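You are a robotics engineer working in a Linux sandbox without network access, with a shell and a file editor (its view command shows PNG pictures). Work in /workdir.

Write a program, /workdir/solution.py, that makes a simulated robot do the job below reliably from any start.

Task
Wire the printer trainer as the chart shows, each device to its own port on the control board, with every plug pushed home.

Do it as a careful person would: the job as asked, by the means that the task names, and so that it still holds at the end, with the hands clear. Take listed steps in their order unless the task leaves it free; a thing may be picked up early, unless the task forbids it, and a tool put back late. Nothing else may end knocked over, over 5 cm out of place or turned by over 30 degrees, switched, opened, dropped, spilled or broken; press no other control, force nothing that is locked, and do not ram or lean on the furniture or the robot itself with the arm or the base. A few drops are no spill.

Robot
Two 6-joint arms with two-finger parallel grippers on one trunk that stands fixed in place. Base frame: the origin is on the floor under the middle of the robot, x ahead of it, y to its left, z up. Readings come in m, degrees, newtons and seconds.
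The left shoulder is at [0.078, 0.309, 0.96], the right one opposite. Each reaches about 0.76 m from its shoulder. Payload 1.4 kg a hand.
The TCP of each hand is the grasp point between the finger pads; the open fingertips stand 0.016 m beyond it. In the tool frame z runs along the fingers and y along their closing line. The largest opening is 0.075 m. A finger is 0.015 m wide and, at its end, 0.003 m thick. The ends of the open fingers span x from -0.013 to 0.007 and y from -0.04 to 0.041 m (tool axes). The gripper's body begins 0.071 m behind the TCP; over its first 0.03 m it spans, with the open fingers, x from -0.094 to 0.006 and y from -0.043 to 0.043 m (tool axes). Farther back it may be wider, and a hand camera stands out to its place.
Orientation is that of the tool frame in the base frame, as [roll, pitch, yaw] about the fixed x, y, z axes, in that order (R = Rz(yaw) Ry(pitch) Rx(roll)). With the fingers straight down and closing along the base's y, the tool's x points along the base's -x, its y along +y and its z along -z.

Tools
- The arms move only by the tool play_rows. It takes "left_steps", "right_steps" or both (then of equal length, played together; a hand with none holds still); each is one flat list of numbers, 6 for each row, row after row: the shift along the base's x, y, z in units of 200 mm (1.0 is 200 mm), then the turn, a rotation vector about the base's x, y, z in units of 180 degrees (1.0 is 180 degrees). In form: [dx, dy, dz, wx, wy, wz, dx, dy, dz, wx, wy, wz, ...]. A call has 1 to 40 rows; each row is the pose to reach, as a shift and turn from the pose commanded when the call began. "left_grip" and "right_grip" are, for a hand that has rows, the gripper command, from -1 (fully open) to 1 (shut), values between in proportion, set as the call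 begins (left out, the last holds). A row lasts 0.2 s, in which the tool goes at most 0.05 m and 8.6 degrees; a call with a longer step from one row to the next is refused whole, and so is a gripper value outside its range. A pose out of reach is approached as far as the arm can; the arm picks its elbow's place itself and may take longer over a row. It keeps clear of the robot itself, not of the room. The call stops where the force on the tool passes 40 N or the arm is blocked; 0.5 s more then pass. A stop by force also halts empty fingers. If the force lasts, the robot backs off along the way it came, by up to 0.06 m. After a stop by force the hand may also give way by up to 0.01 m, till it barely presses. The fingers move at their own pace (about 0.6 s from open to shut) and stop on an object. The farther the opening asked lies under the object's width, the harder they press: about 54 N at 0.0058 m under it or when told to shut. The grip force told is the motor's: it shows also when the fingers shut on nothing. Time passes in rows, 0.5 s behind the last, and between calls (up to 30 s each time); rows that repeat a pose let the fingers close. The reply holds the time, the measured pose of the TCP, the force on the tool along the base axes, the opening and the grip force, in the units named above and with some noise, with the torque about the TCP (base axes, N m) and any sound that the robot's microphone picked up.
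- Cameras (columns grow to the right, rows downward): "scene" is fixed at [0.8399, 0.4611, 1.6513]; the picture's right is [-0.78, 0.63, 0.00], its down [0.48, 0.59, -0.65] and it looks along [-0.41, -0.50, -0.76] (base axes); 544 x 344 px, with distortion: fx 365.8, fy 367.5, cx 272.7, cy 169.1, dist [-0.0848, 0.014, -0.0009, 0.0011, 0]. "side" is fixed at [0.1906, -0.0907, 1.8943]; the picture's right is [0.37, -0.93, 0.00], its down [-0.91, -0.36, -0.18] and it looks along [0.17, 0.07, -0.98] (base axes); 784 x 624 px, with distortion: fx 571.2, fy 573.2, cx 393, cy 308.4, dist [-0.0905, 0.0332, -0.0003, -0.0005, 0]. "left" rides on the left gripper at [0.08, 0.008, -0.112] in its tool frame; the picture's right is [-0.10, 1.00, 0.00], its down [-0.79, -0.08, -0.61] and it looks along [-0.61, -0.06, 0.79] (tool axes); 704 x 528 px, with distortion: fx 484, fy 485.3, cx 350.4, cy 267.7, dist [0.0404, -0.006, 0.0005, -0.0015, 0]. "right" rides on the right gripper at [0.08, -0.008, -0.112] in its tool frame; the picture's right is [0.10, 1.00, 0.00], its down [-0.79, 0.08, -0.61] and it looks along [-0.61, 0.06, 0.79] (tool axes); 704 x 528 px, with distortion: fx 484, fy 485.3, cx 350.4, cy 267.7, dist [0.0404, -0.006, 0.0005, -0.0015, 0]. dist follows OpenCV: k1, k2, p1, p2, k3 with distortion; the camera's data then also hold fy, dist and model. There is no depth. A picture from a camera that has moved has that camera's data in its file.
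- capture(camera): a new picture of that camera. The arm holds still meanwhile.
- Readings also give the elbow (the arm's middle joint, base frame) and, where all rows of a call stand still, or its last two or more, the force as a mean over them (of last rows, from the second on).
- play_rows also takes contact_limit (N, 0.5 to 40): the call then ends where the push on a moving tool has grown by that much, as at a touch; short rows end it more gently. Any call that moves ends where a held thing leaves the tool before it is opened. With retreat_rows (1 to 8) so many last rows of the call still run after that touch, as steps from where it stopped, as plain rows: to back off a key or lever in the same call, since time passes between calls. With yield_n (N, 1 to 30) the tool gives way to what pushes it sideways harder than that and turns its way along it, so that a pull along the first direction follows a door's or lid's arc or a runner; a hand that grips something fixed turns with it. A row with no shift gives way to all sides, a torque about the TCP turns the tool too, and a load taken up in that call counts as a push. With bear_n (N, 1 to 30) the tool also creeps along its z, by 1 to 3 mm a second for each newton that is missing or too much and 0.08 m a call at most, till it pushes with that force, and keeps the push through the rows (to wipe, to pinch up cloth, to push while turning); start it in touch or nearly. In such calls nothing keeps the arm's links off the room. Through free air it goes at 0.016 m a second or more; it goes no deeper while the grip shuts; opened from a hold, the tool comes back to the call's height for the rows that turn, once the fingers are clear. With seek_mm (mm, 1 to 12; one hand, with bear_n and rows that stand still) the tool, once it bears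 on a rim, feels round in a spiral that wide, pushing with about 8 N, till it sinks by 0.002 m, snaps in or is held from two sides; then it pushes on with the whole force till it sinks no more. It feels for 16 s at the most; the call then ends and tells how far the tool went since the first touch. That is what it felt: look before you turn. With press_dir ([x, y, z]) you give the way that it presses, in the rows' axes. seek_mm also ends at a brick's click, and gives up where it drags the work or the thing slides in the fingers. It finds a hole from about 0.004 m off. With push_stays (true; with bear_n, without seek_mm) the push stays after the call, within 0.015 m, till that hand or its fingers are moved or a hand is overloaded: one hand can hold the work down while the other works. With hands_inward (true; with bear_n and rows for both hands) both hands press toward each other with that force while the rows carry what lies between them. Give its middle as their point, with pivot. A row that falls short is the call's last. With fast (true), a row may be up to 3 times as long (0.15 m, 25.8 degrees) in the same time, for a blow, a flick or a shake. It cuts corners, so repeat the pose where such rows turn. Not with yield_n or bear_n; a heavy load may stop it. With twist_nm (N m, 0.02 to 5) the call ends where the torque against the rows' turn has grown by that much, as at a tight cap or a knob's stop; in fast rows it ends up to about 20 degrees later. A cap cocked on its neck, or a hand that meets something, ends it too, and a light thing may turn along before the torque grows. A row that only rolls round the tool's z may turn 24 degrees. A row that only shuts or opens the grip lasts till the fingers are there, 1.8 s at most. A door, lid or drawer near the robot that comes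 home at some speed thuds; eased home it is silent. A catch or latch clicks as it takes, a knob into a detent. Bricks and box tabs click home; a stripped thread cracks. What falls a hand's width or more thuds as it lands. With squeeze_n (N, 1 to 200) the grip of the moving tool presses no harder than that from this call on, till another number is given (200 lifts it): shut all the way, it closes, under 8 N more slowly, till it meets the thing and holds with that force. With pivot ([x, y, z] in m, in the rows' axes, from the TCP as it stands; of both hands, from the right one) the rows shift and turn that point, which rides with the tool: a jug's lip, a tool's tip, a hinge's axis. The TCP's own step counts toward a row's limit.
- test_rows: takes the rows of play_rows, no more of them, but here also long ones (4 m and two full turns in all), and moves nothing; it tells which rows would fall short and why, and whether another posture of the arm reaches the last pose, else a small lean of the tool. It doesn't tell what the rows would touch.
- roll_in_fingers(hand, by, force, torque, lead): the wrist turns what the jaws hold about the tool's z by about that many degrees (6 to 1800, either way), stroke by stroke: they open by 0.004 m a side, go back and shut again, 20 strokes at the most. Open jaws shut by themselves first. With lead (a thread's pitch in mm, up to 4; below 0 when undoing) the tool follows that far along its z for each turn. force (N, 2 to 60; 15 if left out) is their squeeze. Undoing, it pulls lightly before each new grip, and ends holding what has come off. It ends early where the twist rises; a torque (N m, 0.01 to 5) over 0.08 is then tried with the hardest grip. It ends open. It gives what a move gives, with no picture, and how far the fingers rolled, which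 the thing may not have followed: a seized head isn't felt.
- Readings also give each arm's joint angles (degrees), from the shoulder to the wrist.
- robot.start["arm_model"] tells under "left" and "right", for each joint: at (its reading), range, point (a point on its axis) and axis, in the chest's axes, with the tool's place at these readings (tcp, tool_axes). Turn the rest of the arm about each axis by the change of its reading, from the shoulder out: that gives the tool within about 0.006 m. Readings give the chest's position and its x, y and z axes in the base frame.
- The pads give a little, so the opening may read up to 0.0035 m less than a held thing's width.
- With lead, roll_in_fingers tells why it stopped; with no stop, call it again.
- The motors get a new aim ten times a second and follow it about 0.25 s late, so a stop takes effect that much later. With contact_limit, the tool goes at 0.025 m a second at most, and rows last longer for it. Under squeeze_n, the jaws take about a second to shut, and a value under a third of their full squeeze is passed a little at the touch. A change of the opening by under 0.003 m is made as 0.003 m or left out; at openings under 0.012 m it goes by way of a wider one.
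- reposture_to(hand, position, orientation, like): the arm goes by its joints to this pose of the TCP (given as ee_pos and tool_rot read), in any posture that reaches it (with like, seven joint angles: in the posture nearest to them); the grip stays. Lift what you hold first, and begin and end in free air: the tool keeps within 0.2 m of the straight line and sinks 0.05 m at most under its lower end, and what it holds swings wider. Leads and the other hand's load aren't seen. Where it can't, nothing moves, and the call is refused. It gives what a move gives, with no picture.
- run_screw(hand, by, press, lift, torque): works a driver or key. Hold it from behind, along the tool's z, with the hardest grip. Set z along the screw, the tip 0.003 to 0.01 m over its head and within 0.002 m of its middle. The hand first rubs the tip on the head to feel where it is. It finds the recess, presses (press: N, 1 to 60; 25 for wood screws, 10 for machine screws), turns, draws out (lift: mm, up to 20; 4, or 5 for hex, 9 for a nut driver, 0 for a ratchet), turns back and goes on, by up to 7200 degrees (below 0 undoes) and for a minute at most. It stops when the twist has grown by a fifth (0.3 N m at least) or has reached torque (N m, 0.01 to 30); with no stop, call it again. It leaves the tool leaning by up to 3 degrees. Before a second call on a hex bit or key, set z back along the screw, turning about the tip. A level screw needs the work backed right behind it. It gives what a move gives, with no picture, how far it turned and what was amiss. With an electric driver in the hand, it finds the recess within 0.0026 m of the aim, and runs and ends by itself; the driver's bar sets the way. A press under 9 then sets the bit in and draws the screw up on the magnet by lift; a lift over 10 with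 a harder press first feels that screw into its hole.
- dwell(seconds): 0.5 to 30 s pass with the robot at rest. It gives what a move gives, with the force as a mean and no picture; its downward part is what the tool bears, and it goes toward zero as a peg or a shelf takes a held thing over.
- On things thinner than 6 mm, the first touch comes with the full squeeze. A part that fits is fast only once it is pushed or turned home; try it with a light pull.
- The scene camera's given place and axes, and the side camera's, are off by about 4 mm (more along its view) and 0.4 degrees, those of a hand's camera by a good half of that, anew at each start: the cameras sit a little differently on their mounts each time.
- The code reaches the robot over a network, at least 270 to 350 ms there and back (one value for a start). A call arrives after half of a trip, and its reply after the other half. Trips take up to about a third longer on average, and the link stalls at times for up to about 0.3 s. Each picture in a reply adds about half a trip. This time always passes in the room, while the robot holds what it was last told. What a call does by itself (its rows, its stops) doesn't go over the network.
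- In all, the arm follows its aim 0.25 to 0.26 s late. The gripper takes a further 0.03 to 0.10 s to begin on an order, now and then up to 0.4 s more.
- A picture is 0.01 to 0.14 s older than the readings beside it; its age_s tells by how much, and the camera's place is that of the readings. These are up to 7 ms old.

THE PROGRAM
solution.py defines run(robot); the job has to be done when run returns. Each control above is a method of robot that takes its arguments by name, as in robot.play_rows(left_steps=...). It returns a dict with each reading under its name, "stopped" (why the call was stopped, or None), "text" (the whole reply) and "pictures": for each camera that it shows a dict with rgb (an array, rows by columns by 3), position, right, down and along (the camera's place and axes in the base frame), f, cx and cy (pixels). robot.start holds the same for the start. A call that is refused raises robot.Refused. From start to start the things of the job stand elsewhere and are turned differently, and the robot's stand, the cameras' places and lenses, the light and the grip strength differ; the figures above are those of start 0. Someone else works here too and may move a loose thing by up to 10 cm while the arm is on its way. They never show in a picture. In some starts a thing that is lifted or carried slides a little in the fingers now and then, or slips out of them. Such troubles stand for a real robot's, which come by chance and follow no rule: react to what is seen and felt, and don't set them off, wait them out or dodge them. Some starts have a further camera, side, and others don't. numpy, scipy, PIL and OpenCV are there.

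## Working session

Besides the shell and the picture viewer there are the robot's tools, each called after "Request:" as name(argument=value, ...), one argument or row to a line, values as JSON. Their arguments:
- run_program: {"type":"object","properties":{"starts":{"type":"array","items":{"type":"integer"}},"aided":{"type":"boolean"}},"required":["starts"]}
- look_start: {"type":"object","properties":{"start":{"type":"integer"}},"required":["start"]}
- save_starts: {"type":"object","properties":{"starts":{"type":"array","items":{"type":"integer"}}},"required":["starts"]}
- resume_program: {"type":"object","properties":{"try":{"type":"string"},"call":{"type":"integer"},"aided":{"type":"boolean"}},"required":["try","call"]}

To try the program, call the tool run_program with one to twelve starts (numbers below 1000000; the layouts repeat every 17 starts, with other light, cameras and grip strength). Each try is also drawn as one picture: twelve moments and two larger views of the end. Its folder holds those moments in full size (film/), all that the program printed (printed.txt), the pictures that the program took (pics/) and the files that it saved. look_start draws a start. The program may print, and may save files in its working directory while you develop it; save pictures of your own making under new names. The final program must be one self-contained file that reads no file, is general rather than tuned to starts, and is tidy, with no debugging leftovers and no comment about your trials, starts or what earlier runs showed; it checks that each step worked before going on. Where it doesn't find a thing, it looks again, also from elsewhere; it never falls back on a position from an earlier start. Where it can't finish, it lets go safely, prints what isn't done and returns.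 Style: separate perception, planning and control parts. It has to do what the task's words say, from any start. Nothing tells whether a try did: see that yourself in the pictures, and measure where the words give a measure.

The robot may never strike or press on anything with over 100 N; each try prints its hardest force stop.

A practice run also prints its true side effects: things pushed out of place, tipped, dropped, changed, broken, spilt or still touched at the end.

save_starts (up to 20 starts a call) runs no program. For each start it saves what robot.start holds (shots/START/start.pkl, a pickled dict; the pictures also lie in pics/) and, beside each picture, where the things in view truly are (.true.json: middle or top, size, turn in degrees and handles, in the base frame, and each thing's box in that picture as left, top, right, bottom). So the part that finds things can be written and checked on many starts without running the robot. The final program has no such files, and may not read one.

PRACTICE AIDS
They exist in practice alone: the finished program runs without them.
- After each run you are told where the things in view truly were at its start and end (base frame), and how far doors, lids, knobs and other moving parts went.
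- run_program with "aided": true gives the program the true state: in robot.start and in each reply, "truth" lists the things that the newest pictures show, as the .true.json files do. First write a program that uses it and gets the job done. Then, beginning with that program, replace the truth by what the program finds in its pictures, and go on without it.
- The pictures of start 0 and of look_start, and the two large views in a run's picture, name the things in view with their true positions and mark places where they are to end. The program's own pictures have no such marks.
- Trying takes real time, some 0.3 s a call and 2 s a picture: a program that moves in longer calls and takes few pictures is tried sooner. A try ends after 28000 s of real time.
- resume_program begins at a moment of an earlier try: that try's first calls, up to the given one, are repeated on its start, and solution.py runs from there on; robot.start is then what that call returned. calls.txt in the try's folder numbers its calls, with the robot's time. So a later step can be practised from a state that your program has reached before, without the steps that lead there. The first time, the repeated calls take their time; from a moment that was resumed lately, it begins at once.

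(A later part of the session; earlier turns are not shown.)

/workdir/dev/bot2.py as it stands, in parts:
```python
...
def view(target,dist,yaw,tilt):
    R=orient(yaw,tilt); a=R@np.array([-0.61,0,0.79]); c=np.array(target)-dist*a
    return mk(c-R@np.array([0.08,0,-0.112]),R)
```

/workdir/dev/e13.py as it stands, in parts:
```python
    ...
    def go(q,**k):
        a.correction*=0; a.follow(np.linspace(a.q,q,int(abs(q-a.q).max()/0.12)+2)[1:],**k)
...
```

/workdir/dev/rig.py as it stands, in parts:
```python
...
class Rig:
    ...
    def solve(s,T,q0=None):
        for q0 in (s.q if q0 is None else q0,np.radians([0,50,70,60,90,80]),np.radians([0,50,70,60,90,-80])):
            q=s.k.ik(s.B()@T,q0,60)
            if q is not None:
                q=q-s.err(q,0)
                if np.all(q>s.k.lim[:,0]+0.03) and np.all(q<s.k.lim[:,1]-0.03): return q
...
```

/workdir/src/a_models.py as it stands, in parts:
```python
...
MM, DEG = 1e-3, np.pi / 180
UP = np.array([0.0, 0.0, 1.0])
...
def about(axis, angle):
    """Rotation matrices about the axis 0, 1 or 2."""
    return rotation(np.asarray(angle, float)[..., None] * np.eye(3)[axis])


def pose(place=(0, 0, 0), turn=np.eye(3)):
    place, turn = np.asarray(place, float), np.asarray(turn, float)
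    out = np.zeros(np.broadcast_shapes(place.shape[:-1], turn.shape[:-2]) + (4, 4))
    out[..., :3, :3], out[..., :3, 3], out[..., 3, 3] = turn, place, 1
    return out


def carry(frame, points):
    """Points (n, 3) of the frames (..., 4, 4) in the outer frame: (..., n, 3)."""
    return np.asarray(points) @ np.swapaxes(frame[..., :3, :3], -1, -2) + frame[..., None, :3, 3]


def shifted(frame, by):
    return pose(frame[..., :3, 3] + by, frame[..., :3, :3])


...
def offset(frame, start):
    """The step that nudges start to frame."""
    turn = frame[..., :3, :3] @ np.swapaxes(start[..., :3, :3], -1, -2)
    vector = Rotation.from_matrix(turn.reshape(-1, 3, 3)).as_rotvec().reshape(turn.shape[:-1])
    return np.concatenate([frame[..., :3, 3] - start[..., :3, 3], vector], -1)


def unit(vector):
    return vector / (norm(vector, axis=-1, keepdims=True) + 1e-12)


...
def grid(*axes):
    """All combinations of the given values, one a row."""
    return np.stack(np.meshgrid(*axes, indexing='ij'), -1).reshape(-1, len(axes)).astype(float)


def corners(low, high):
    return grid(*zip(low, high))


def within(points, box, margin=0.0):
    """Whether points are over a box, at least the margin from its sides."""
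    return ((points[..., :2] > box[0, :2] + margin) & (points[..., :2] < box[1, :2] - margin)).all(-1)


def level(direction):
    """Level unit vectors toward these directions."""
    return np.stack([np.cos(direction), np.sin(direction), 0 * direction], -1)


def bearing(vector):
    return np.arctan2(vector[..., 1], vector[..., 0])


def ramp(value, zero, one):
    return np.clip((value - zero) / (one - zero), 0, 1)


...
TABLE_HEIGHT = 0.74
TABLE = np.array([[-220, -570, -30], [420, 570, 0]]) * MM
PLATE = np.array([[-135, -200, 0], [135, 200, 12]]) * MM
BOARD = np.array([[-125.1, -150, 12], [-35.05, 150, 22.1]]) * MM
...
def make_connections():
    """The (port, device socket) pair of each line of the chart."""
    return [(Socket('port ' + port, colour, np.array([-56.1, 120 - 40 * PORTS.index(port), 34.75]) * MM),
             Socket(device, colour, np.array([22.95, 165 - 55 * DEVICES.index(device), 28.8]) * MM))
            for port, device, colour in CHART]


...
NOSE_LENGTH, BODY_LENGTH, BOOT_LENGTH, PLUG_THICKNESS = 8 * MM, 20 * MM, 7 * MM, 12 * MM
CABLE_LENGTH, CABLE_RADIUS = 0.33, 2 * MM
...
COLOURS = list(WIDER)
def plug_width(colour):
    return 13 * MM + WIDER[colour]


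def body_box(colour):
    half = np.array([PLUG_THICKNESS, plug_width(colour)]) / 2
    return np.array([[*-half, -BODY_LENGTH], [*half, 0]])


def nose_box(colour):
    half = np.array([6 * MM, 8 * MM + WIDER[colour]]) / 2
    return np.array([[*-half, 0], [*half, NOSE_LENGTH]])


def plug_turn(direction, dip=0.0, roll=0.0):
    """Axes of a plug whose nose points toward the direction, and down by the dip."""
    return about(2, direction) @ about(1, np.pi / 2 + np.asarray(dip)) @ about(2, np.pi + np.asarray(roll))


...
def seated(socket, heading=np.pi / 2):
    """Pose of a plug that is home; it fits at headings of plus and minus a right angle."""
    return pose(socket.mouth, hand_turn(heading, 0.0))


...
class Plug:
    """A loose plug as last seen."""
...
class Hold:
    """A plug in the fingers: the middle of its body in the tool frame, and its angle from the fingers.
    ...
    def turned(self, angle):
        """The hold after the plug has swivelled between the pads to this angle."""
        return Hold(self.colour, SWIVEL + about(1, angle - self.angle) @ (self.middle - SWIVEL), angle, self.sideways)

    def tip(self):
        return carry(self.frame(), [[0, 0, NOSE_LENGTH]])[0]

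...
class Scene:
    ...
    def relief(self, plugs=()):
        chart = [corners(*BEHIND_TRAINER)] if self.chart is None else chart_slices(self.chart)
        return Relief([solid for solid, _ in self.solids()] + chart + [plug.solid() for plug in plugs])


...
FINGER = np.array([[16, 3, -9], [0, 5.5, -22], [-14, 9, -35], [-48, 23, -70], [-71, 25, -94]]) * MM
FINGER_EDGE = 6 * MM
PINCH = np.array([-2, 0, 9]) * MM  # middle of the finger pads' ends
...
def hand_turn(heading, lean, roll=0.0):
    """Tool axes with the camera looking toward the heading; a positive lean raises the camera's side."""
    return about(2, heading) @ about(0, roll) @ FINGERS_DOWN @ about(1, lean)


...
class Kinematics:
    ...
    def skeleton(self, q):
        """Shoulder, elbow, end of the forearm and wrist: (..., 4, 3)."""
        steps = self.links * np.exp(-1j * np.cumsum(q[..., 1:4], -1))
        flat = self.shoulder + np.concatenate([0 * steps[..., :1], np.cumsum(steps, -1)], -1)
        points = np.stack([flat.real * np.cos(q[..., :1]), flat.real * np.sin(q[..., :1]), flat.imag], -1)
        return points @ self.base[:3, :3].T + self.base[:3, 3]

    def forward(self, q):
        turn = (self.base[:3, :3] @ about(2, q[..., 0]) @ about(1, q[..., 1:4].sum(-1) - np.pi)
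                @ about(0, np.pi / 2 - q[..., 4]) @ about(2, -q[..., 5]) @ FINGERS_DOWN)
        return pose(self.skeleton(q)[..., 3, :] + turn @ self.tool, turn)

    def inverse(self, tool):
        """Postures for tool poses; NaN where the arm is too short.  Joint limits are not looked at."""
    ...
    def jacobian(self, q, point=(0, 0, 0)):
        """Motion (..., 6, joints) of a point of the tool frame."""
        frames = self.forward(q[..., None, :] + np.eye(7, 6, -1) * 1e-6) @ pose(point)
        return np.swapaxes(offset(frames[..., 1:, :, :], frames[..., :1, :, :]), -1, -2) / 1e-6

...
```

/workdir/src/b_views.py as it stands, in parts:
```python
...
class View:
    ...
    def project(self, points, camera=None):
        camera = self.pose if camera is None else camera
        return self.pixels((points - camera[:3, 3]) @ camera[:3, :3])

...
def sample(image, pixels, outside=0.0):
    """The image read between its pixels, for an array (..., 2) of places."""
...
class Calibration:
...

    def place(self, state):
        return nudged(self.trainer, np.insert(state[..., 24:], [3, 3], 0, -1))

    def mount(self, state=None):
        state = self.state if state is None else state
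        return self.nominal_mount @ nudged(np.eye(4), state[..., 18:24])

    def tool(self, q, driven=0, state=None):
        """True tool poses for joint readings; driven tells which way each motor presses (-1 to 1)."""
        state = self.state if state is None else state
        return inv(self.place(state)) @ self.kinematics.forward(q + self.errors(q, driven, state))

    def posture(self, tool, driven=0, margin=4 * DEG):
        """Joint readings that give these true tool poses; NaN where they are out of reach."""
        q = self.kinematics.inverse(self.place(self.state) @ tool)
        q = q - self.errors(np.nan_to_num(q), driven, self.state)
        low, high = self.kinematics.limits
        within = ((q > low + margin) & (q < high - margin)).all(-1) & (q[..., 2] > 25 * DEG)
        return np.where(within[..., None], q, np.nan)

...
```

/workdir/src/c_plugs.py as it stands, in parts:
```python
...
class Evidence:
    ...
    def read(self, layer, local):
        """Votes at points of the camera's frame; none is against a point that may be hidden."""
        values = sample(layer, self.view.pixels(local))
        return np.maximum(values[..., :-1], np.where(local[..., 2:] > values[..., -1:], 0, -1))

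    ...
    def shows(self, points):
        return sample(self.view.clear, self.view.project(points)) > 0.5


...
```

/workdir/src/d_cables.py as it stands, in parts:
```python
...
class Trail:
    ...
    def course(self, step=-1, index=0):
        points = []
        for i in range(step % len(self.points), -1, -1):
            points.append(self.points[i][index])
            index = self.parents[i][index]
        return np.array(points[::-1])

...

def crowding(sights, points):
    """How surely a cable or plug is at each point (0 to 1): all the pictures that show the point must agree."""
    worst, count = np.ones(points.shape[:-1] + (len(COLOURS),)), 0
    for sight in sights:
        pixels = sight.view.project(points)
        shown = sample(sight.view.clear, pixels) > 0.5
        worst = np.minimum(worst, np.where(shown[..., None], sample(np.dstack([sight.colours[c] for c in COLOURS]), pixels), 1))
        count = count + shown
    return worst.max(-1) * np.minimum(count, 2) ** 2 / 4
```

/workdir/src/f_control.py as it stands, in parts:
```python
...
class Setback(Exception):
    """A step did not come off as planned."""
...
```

```bash
cd /workdir && cat > src/e_planning.py <<'EOF'


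# ====================================================================================== PLANNING
# ---------------------------------------------------------------------------------------- free room

PARTITION = -0.56  # the hands keep left of this y
HAND_BULK = np.r_[grid(np.linspace(-94, 6, 6), np.linspace(-43, 43, 5), [-71]), grid([-94, 6], [-43, 0, 43], [-101]),
                  grid([64, 96], [-22, 0, 22], [-96, -128]), grid([-100, -44, 12], [-55, 0, 55], [-140, -210])] * MM
FINGERTIPS, FINGER_SHANKS = np.array([16, 9, 2]) * MM, np.array([-6, -14, -26, -40, -55]) * MM
LOOKING_GAP = 13 * MM  # hides little of a picture and cannot pinch a cable


def finger_points(gap, heights, count):
    """Points on both faces of both fingers, at these values of the tool's z."""
    thick, back = (np.interp(-heights, -FINGER[:, 0], FINGER[:, k]) for k in (1, 2))
    return np.concatenate([np.c_[FINGER_EDGE + part * (back - FINGER_EDGE), side * (gap / 2 + face * thick), heights]
                           for part, side, face in grid(np.linspace(0, 1, count), [-1, 1], [0, 1])])


class Room:
    """Where one arm can go."""

    def __init__(self, calibration, relief):
        self.calibration, self.relief = calibration, relief

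    def clearance(self, tools, gap):
        """How far the hand could sink from these poses."""
        bulk = carry(tools, HAND_BULK)
        heights = [self.relief.clearance(carry(tools, finger_points(gap, FINGERTIPS, 4)), 2 * MM).min(-1),
                   self.relief.clearance(carry(tools, finger_points(gap, FINGER_SHANKS, 6)), 4 * MM).min(-1) - 2 * MM,
                   self.relief.clearance(bulk, 12 * MM).min(-1) - 10 * MM]
        return np.where(bulk[..., 1].min(-1) > PARTITION, np.min(heights, 0), -1)

    def arm_clear(self, q):
        joints = carry(inv(self.calibration.place()), self.calibration.kinematics.skeleton(q)[..., 1:, :])
        return ((joints[..., 1] > PARTITION + 0.04) & (self.relief.clearance(joints, 0.05) > 0.05)).all(-1)

    def strain(self, tools):
        """Cost of tool poses: it grows toward the joints' limits, and is infinite out of reach."""
        q = self.calibration.posture(tools)
        reached, q = ~np.isnan(q[..., 0]), np.nan_to_num(q)
        low, high = self.calibration.kinematics.limits
        spare = np.minimum(np.minimum(q - low, high - q).min(-1), (q[..., 2] - 20 * DEG) / 2)
        return np.where(reached & self.arm_clear(q), ramp(spare, 14 * DEG, 3 * DEG) ** 2, np.inf)


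# ---------------------------------------------------------------------------------------- paths

def bent(kinematics, q, places):
    """Postures near q with the pinch at these places; the tool tilts only where a joint has no more travel."""
    low, high = kinematics.limits + [[2 * DEG], [-2 * DEG]]
    low[2] = 20 * DEG
    goal, weights = pose(places, kinematics.forward(q)[:, :3, :3]), np.repeat([1, 0.04], 3)
    for _ in range(12):
        miss = offset(goal, kinematics.forward(q) @ pose(PINCH)) * weights
        slope, free = kinematics.jacobian(q, PINCH) * weights[:, None], np.ones(q.shape, bool)
        for _ in range(2):
            moving = np.swapaxes(slope, 1, 2) * free[..., None]
            step = np.linalg.solve(moving @ np.swapaxes(moving, 1, 2) + 1e-5 * np.eye(6), moving @ miss[..., None])[..., 0]
            free &= ~((q <= low) & (step < 0) | (q >= high) & (step > 0))
        q = np.clip(q + step / np.maximum(abs(step).max(1, keepdims=True) / 0.25, 1), low, high)
    return q


def plan_path(room, start, goal, height, gap):
    """Postures that lead straight up to a height, across, and straight down to the goal."""
    kinematics, trainer = room.calibration.kinematics, room.calibration.place()
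    ends = (kinematics.forward(np.array([start, goal])) @ pose(PINCH))[:, :3, 3]
    middle = carry(inv(trainer), ends).mean(0)
    options = []
    for extra, detour in ((0, 0), (0, 0.08), (0.04, 0.04), (0.04, 0.16), (0.1, 0.1), (0.1, 0.24)):
        tops = np.maximum(ends, [-9, -9, TABLE_HEIGHT + height + extra])
        places, progress = [], []
        for end, top, part in zip(ends, tops, (0, 1)):
            count = int(np.ceil((top - end)[2] / 0.022))
            places.append(np.linspace(end, top, count + 1)[1:])
            progress.append(np.full(count, part))
        count = 1 + int(max(norm(tops[1] - tops[0]) / 0.036, abs(goal - start).max() / 0.11))
        parts = np.arange(1, count + 1) / count
        aside = trainer[:3, :3] @ unit(([-0.3, 0, 0] - middle) * [1, 1, 0]) * detour
        across = tops[0] + np.outer(parts, tops[1] - tops[0]) + np.outer(np.sin(parts * np.pi), aside)
        places = np.r_[places[0], across, places[1][-2::-1]]
        progress = np.r_[progress[0], parts, progress[1][1:]]
        path = bent(kinematics, start + np.outer(progress, goal - start), places)
        crossing = path[(progress > 0) & (progress < 1)]
        free = (room.clearance(room.calibration.tool(crossing), gap) * room.arm_clear(crossing)).min() if count > 1 else 1
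        options.append((free, path))
        if free > 0.03:
            break
    free, path = max(options, key=lambda option: option[0])
    if free <= 0:
        raise Setback('there is no clear way for the hand')
    return np.r_[path[abs(path - goal).max(1) > 0.3 * DEG], [goal]]


# ---------------------------------------------------------------------------------------- views

VIEWPOINTS = grid(np.arange(-0.2, 0.21, 0.05), np.arange(-0.45, 0.46, 0.05), [0.14, 0.19],
                  np.arange(-120, 121, 30) * DEG, np.array([-35, -12, 8, 28]) * DEG)


def plan_view(room, blank, spots, earlier, posture):
    """The posture whose picture tells most of the spots that the earlier ones have not; also its worth.

    blank is a view of this arm's camera, with the fingers masked.
    """
    tools = pose(VIEWPOINTS[:, :3], hand_turn(*VIEWPOINTS[:, 3:].T))
    tools = tools[norm(VIEWPOINTS[:, :2] - np.median(spots[:, :2], 0), axis=1) < 0.35]
    tools = tools[room.strain(tools) < 0.6]
    tools = tools[room.clearance(tools, LOOKING_GAP) > 0.045]
    if not len(tools):
        return None, 0.0
    cameras = tools @ room.calibration.mount()
    middle = cv2.erode(blank.clear.astype(np.uint8), np.ones((41, 41), np.uint8)).astype(np.float32)
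    toward = cameras[:, None, :3, 3] - spots
    ways = unit(toward)
    worth = sample(middle, blank.pixels(carry(inv(cameras), spots))) * (0.25 / norm(toward, axis=-1)) ** 1.3
    worth *= ramp(ways[..., 2], 0.2, 0.8)
    for reach in (15 * MM, 35 * MM):
        worth *= np.where(room.relief.clearance(spots + reach * ways) > 0, 1, 0.3)
    for sight in earlier:
        angle = np.arccos(np.clip((ways * unit(sight.eye - spots)).sum(-1), -1, 1))
        worth *= np.where(sight.shows(spots), 0.8 * ramp(angle, 3 * DEG, 45 * DEG), 1)
    landmarks = np.array([socket.mouth for pair in make_connections() for socket in pair] + list(corners(*PLATE)[1::2]))
    shown = sample(middle, blank.pixels(carry(inv(cameras), landmarks))).sum(1)
    postures = room.calibration.posture(tools)
    worth = worth.mean(1) * (0.6 + 0.4 * ramp(shown, 0, 4)) * np.exp(-0.08 * abs(postures - posture).max(1))
    return postures[worth.argmax()], worth.max()


def draw_spots(places, weights, count=100):
    """Places drawn evenly by their weights."""
    total = np.cumsum(weights)
    return places[np.searchsorted(total, (np.arange(count) + 0.5) / count * total[-1])]


# ---------------------------------------------------------------------------------------- seats

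SEATING_ANGLE, STEEPEST_SEATING = 22 * DEG, 36 * DEG


def pinched(colour, angle, sideways):
    """A hold as it is aimed for."""
    return Hold(colour, PINCH + 4.5 * MM * about(1, angle)[:, 2], angle, sideways)


def plan_seat(room, hold, sockets, start, shunned=()):
    """The best way to push a held plug into one of the sockets: (cost, socket, the plug's pose there)."""
    options = list(itertools.product(sockets, (np.pi / 2, -np.pi / 2)))
    seats = np.array([seated(*option) for option in options])
    tools = seats @ inv(hold.frame())
    costs = room.strain(tools) + room.strain(shifted(tools, [0, 0, 0.03])) + 12 * norm(seats[:, :3, 3] - start, axis=1)
    costs += np.where(room.clearance(tools, hold.width()) > 0, 0, np.inf)
    sight = unit((tools @ room.calibration.mount())[:, :3, 3] - seats[:, :3, 3])
    line = seats[:, None, :3, 3] + sight[:, None] * np.arange(35, 80, 5)[:, None] * MM
    costs += 0.8 * (room.relief.clearance(line, 2 * MM).min(1) < 12 * MM)
    costs += [0.7 * sum(np.allclose(seat, other) for other in shunned) for seat in seats]
    return costs.min(), options[costs.argmin()][0], seats[costs.argmin()]


# ---------------------------------------------------------------------------------------- pivots

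PIVOT_LEAN, TETHER = -35 * DEG, 0.235


def plug_outline(colour):
    """Points along the long edges of a plug's nose and the front of its body."""
    return np.concatenate([grid(*box.T[:2], heights * MM) for box, heights in
                           ((nose_box(colour), np.arange(0, 9)), (body_box(colour), np.arange(-10, 1)))])


@dataclass
class Wall:
    """A spot on an upright edge of the plate or the board; fields may hold many."""
    foot: np.ndarray
    normal: np.ndarray
    height: np.ndarray
    heading: np.ndarray  # of the hand that pushes a plug against it

    def __getitem__(self, index):
        return Wall(self.foot[index], self.normal[index], self.height[index], self.heading[index])

    def gap(self, colour, frames):
        """How far plugs are from this wall; below zero they would be in it."""
        points = carry(frames, plug_outline(colour)) - self.foot
        return np.maximum(points @ self.normal, points[..., 2] - self.height).min(-1)

    def touching(self, hold):
        """Tool poses with the held plug just over the floor and against the wall."""
        turn = hand_turn(self.heading, PIVOT_LEAN)
        points = carry(pose(turn=turn) @ hold.frame(), plug_outline(hold.colour))
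        place = (3 * MM - points[..., 2].min(-1))[..., None] * UP - (turn @ hold.tip()) * [1, 1, 0]
        points = points + place[..., None, :]
        depth = np.where(points[..., 2] < self.height[..., None], (points * self.normal[..., None, :]).sum(-1), 9).min(-1)
        way = level(self.heading)
        return pose(self.foot + place - way * (depth / (way * self.normal).sum(-1))[..., None], turn)


def make_walls():
    rows = []
    for box in (PLATE, BOARD):
        (near, right, floor), (far, left, top) = box
        xs, ys = np.arange(near + 15 * MM, far - 14 * MM, 15 * MM), np.arange(right + 15 * MM, left - 14 * MM, 15 * MM)
        rows += [grid(x, y, [floor], [way], [top - floor], np.arange(-30, 31, 15) * DEG)
                 for x, y, way in ((xs, [left], np.pi / 2), (xs, [right], -np.pi / 2), ([far], ys, 0))]
    rows = np.vstack(rows)
    return Wall(rows[:, :3], level(rows[:, 3]), rows[:, 4], rows[:, 3] + rows[:, 5])


WALLS = make_walls()


def plan_pivot(room, hold, start, socket, anchor, crowding):
    """The best spot for tipping a held plug on its way to a socket: (cost, wall)."""
    ways = level(WALLS.heading)
    first = shifted(WALLS.touching(hold), ways * 7 * MM)
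    last = shifted(WALLS.touching(hold.turned(SEATING_ANGLE)), ways * -5 * MM)
    costs = room.strain(first) + room.strain(last) + 6 * (1 - (ways * WALLS.normal).sum(1))
    costs += 3 * norm(WALLS.foot - start, axis=1) + 2 * norm(WALLS.foot - socket.mouth, axis=1) + 0.5 * (WALLS.foot[:, 2] > 0)
    if anchor is not None:
        span = norm((WALLS.foot + ways * 25 * MM - anchor.mouth)[:, :2], axis=1)
        costs += np.where(span < TETHER + 0.02, 2 * ramp(span, TETHER - 0.04, TETHER + 0.02), np.inf)
    usable = np.flatnonzero(np.isfinite(costs))
    walls = WALLS[usable]
    run_up = walls.foot[:, None] + (grid(np.arange(8, 40, 6), [-8, 0, 8], [3]) * MM) @ np.swapaxes(about(2, walls.heading), 1, 2)
    tail = carry(first[usable] @ hold.frame(), corners(*body_box(hold.colour)))
    free = np.min([room.clearance(first[usable], hold.width()), room.clearance(last[usable], hold.width()),
                   room.relief.clearance(run_up[:, 3:9]).min(1), room.relief.clearance(tail, 2 * MM).min(1) + 10 * MM], 0)
    costs[usable] += np.where(free > 1 * MM, ramp(free, 3 * MM, 1 * MM) + 3 * crowding(run_up).mean(1), np.inf)
    return costs.min(), WALLS[costs.argmin()]


# ---------------------------------------------------------------------------------------- grasps

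RELAYING_COST = 6.0  # of having to lay a plug down elsewhere and take it anew


@dataclass
class Grasp:
    tool: np.ndarray
    hold: Hold
    opening: float
    cost: float
    by_cable: bool


class Outlook:
    """What it will cost one arm to get a plug into one of the sockets, by how it has taken hold of it."""
    ANGLES = np.array([-10, 4, 13, 22, 32]) * DEG

    def __init__(self, room, plug, sockets, anchor):
        start = plug.middle()
        self.relaying = RELAYING_COST + 12 * min(norm(socket.mouth - start) for socket in sockets)
        self.direct, self.pivoted = {}, {}
        for sideways in (False, True):
            seats = [plan_seat(room, pinched(plug.colour, angle, sideways), sockets, start) for angle in self.ANGLES]
            self.direct[sideways] = np.array([seat[0] for seat in seats]) + [1.5, 0.8, 0.5, 0.5, 1.0]
            cost, socket, _ = seats[3]
            self.pivoted[sideways] = cost + 0.5 + 0.5 * plan_pivot(room, pinched(plug.colour, 75 * DEG, sideways), start, socket,
                                                                   anchor, lambda points: 0 * points[..., 0])[0]

    def cost(self, angle, sideways):
        nearest = abs(angle[:, None] - self.ANGLES).argmin(1)
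        direct = np.where(sideways, self.direct[True][nearest], self.direct[False][nearest])
        pivoted = np.where(sideways, self.pivoted[True], self.pivoted[False]) + 1.5 * ramp(angle, 75 * DEG, 100 * DEG)
        costs = np.select([angle < -12 * DEG, angle < 33 * DEG, angle < 100 * DEG], [np.inf, direct, pivoted], np.inf)
        return np.minimum(costs, self.relaying + ramp(abs(abs(angle) - 75 * DEG), 15 * DEG, 75 * DEG))


def hand_turns(frame):
    """Ways of holding the hand over a long thing with this pose; also their leans and rolls."""
    flat = frame[:3, 2] if abs(frame[2, 2]) < 0.85 else frame[:3, 0]
    lattice = grid(bearing(flat) + np.arange(0, 360, 12) * DEG, np.arange(-35, 36, 10) * DEG, np.arange(-30, 31, 15) * DEG)
    return hand_turn(*lattice.T), lattice[:, 1], lattice[:, 2]


def plan_grasp(room, plug, outlook, crowding, bias, cable=None):
    """The best grasp of a plug by its body, or by the stretch of its cable with the given pose; else None.

    bias(tools) adds costs of the caller's own.
    """
    frame = plug.frame if cable is None else cable
    turns, leans, rolls = hand_turns(frame)
    axes = np.swapaxes(turns, 1, 2) @ frame[:3, :3]
    skew, faces = np.arcsin(np.minimum(abs(axes[:, 1, 2]), 1)), abs(axes[:, 1, :2])
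    twist = np.arctan2(faces.min(1), faces.max(1)) * (cable is None)
    angle, sideways = np.arctan2(axes[:, 0, 2], axes[:, 2, 2]), faces[:, 0] > faces[:, 1]
    if cable is None:
        middle, width, depth = plug.middle(), plug_width(plug.colour), 7.5 * MM
        tools = pose(middle, turns) @ pose(-PINCH - 4.5 * MM * about(1, angle)[..., 2])
        costs = outlook.cost(angle, sideways)
    else:
        width, depth = 2 * CABLE_RADIUS, 9 * MM
        tools = pose(cable[:3, 3], turns) @ pose([2 * MM, 0, -6 * MM])
        costs = outlook.relaying + 1.5 + 30 * norm(cable[:3, 3] - plug.middle()) + ramp(abs(abs(angle) - 80 * DEG), 0, 60 * DEG)
    costs = costs + (skew / (20 * DEG)) ** 2 + (twist / (32 * DEG)) ** 2 + abs(rolls) + 0.3 * abs(leans - 15 * DEG)
    usable = np.flatnonzero((skew < 27 * DEG) & (twist < 40 * DEG))
    costs[usable] += room.strain(tools[usable])
    usable = usable[np.isfinite(costs[usable])]
    grasps = []
    for opening, extra in ((width + 15 * MM, 0), (width + 8 * MM, 0.6)) if len(usable) else ():
        lift = np.maximum(1 * MM - np.minimum(*(room.clearance(tools[usable], gap) for gap in (opening, width + 3 * MM))), 0)
        lifted = shifted(tools[usable], lift[:, None] * UP)
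        swept = np.concatenate([finger_points(gap, FINGERTIPS, 3) for gap in (opening, width + 6 * MM)])
        total = (costs[usable] + extra + np.where(lift < depth, 1.5 * ramp(lift, depth - 4 * MM, depth), np.inf)
                 + room.strain(shifted(lifted, [0, 0, 0.035])) + 4 * crowding(carry(lifted, swept)).mean(1) + bias(lifted))
        best, index = total.argmin(), usable[total.argmin()]
        hold = Hold(plug.colour, carry(inv(lifted[best]), [plug.middle()])[0] * [1, 0, 1], angle[index], bool(sideways[index]))
        grasps.append(Grasp(lifted[best], hold, opening, total[best], cable is not None))
    return min((grasp for grasp in grasps if np.isfinite(grasp.cost)), key=lambda grasp: grasp.cost, default=None)


def cable_stretches(course):
    """Poses of stretches of a cable near its plug, with z toward the plug."""
    ways = unit(course[:-2] - course[2:])
    return pose(course[1:-1], plug_turn(bearing(ways), np.arcsin(-ways[:, 2])))[1::2]


# ---------------------------------------------------------------------------------------- places to lay a plug

def plan_rest(room, hold, start, takers, sockets, anchor, crowding, bias):
    """The tool's pose for laying a held plug where one of the takers (rooms) can grasp it well; else None."""
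    spots = grid(np.arange(-0.18, 0.17, 0.02), np.arange(-0.38, 0.39, 0.02), [0])
    floors = -room.relief.clearance(spots)
    flat = (-room.relief.clearance(spots, 22 * MM) < floors + 1 * MM) & (floors < BOARD[1, 2] + 1 * MM)
    spots = spots + (floors + PLUG_THICKNESS / 2 + 1 * MM)[:, None] * UP
    costs = (6 * norm(spots - start, axis=1) + 6 * np.min([norm(spots - socket.mouth, axis=1) for socket in sockets], 0)
             + 4 * crowding(spots[:, None] + grid(*[np.arange(-24, 25, 8)] * 2, [-4]) * MM).mean(1)
             + 2 * ramp(spots[:, 0], -0.13, -0.19) + 1.5 * ~within(spots, PLATE, 15 * MM) * within(spots, PLATE))
    if anchor is not None:
        flat &= norm((spots - anchor.mouth)[:, :2], axis=1) < TETHER + 0.03
    index, directions = grid(np.flatnonzero(flat), np.arange(0, 360, 20) * DEG).T
    spots, costs, ways = spots[index.astype(int)], costs[index.astype(int)], level(directions)
    if anchor is None:
        loop = spots[:, None] + grid([-0.1, -0.17], [-0.045, 0.045], [0]) @ np.swapaxes(about(2, directions), 1, 2)
        costs += (3 * ~within(loop, TABLE) + 0.3 * within(loop, PLATE) + 3 * (room.relief.clearance(loop, 0.02) < -0.07)).sum(1)
    else:
        costs += 1 - (ways * unit(spots - anchor.mouth)).sum(1)
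    lean = np.clip(np.sign(hold.angle) * np.pi / 2 - hold.angle, -35 * DEG, 25 * DEG)
    tools = pose(spots, hand_turn(directions + np.pi * (hold.angle > 0), lean)) @ pose(-hold.middle)
    costs += room.strain(tools) + bias(tools)
    usable = np.argsort(costs)[:min(np.isfinite(costs).sum(), 2000)]
    if not len(usable):
        return None
    tools, spots, directions = tools[usable], spots[usable], directions[usable]
    solid = Plug(hold.colour, hold.frame()).solid()
    lift = 1 * MM - np.minimum(room.clearance(tools, 28 * MM), room.relief.clearance(carry(tools, solid)).min(1))
    costs = costs[usable] + 150 * np.maximum(lift, 0)
    grasps = pose(spots + 2 * MM * UP, hand_turn(directions + np.pi + np.array([[-25], [0], [25]]) * DEG, 15 * DEG)) @ pose(-PINCH)
    if takers:
        costs += np.min([2 * np.minimum(taker.strain(grasps) + 9 * (taker.clearance(grasps, 32 * MM) < -2 * MM), 1.5).sum(0)
                         for taker in takers], 0)
    return shifted(tools[costs.argmin()], max(lift[costs.argmin()], 0) * UP)
EOF
python3 - <<'EOF'
p='/workdir/src/b_views.py'; s=open(p).read()
s=s.replace('''    def place(self, state):
        return nudged''','''    def place(self, state=None):
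        """The trainer's pose in the base frame."""
        state = self.state if state is None else state
        return nudged''')
s=s.replace("self.kinematics.inverse(self.place(self.state) @ tool)","self.kinematics.inverse(self.place() @ tool)")
open(p,'w').write(s)
p='/workdir/src/d_cables.py'; s=open(p).read()
i=s.index('def crowding')
s=s[:i]+'''def crowding(sights, points):
    """How surely a cable or plug is at each point (0 to 1): all the pictures that show the point must agree."""
    worst, count = np.ones(points.shape[:-1] + (len(COLOURS),)), np.zeros(points.shape[:-1])
    for sight in sights:
        pixels = sight.view.project(points)
        shown = sample(sight.view.clear, pixels) > 0.5
        votes = sample(np.dstack([sight.votes(colour) for colour in COLOURS]), pixels)
        worst = np.minimum(worst, np.where(shown[..., None], ramp(votes, -0.5, 0.7), 1))
        count += shown
    return worst.max(-1) * np.minimum(count, 2) ** 2 / 4
'''
open(p,'w').write(s)
EOF
```

```text
(no output)
```

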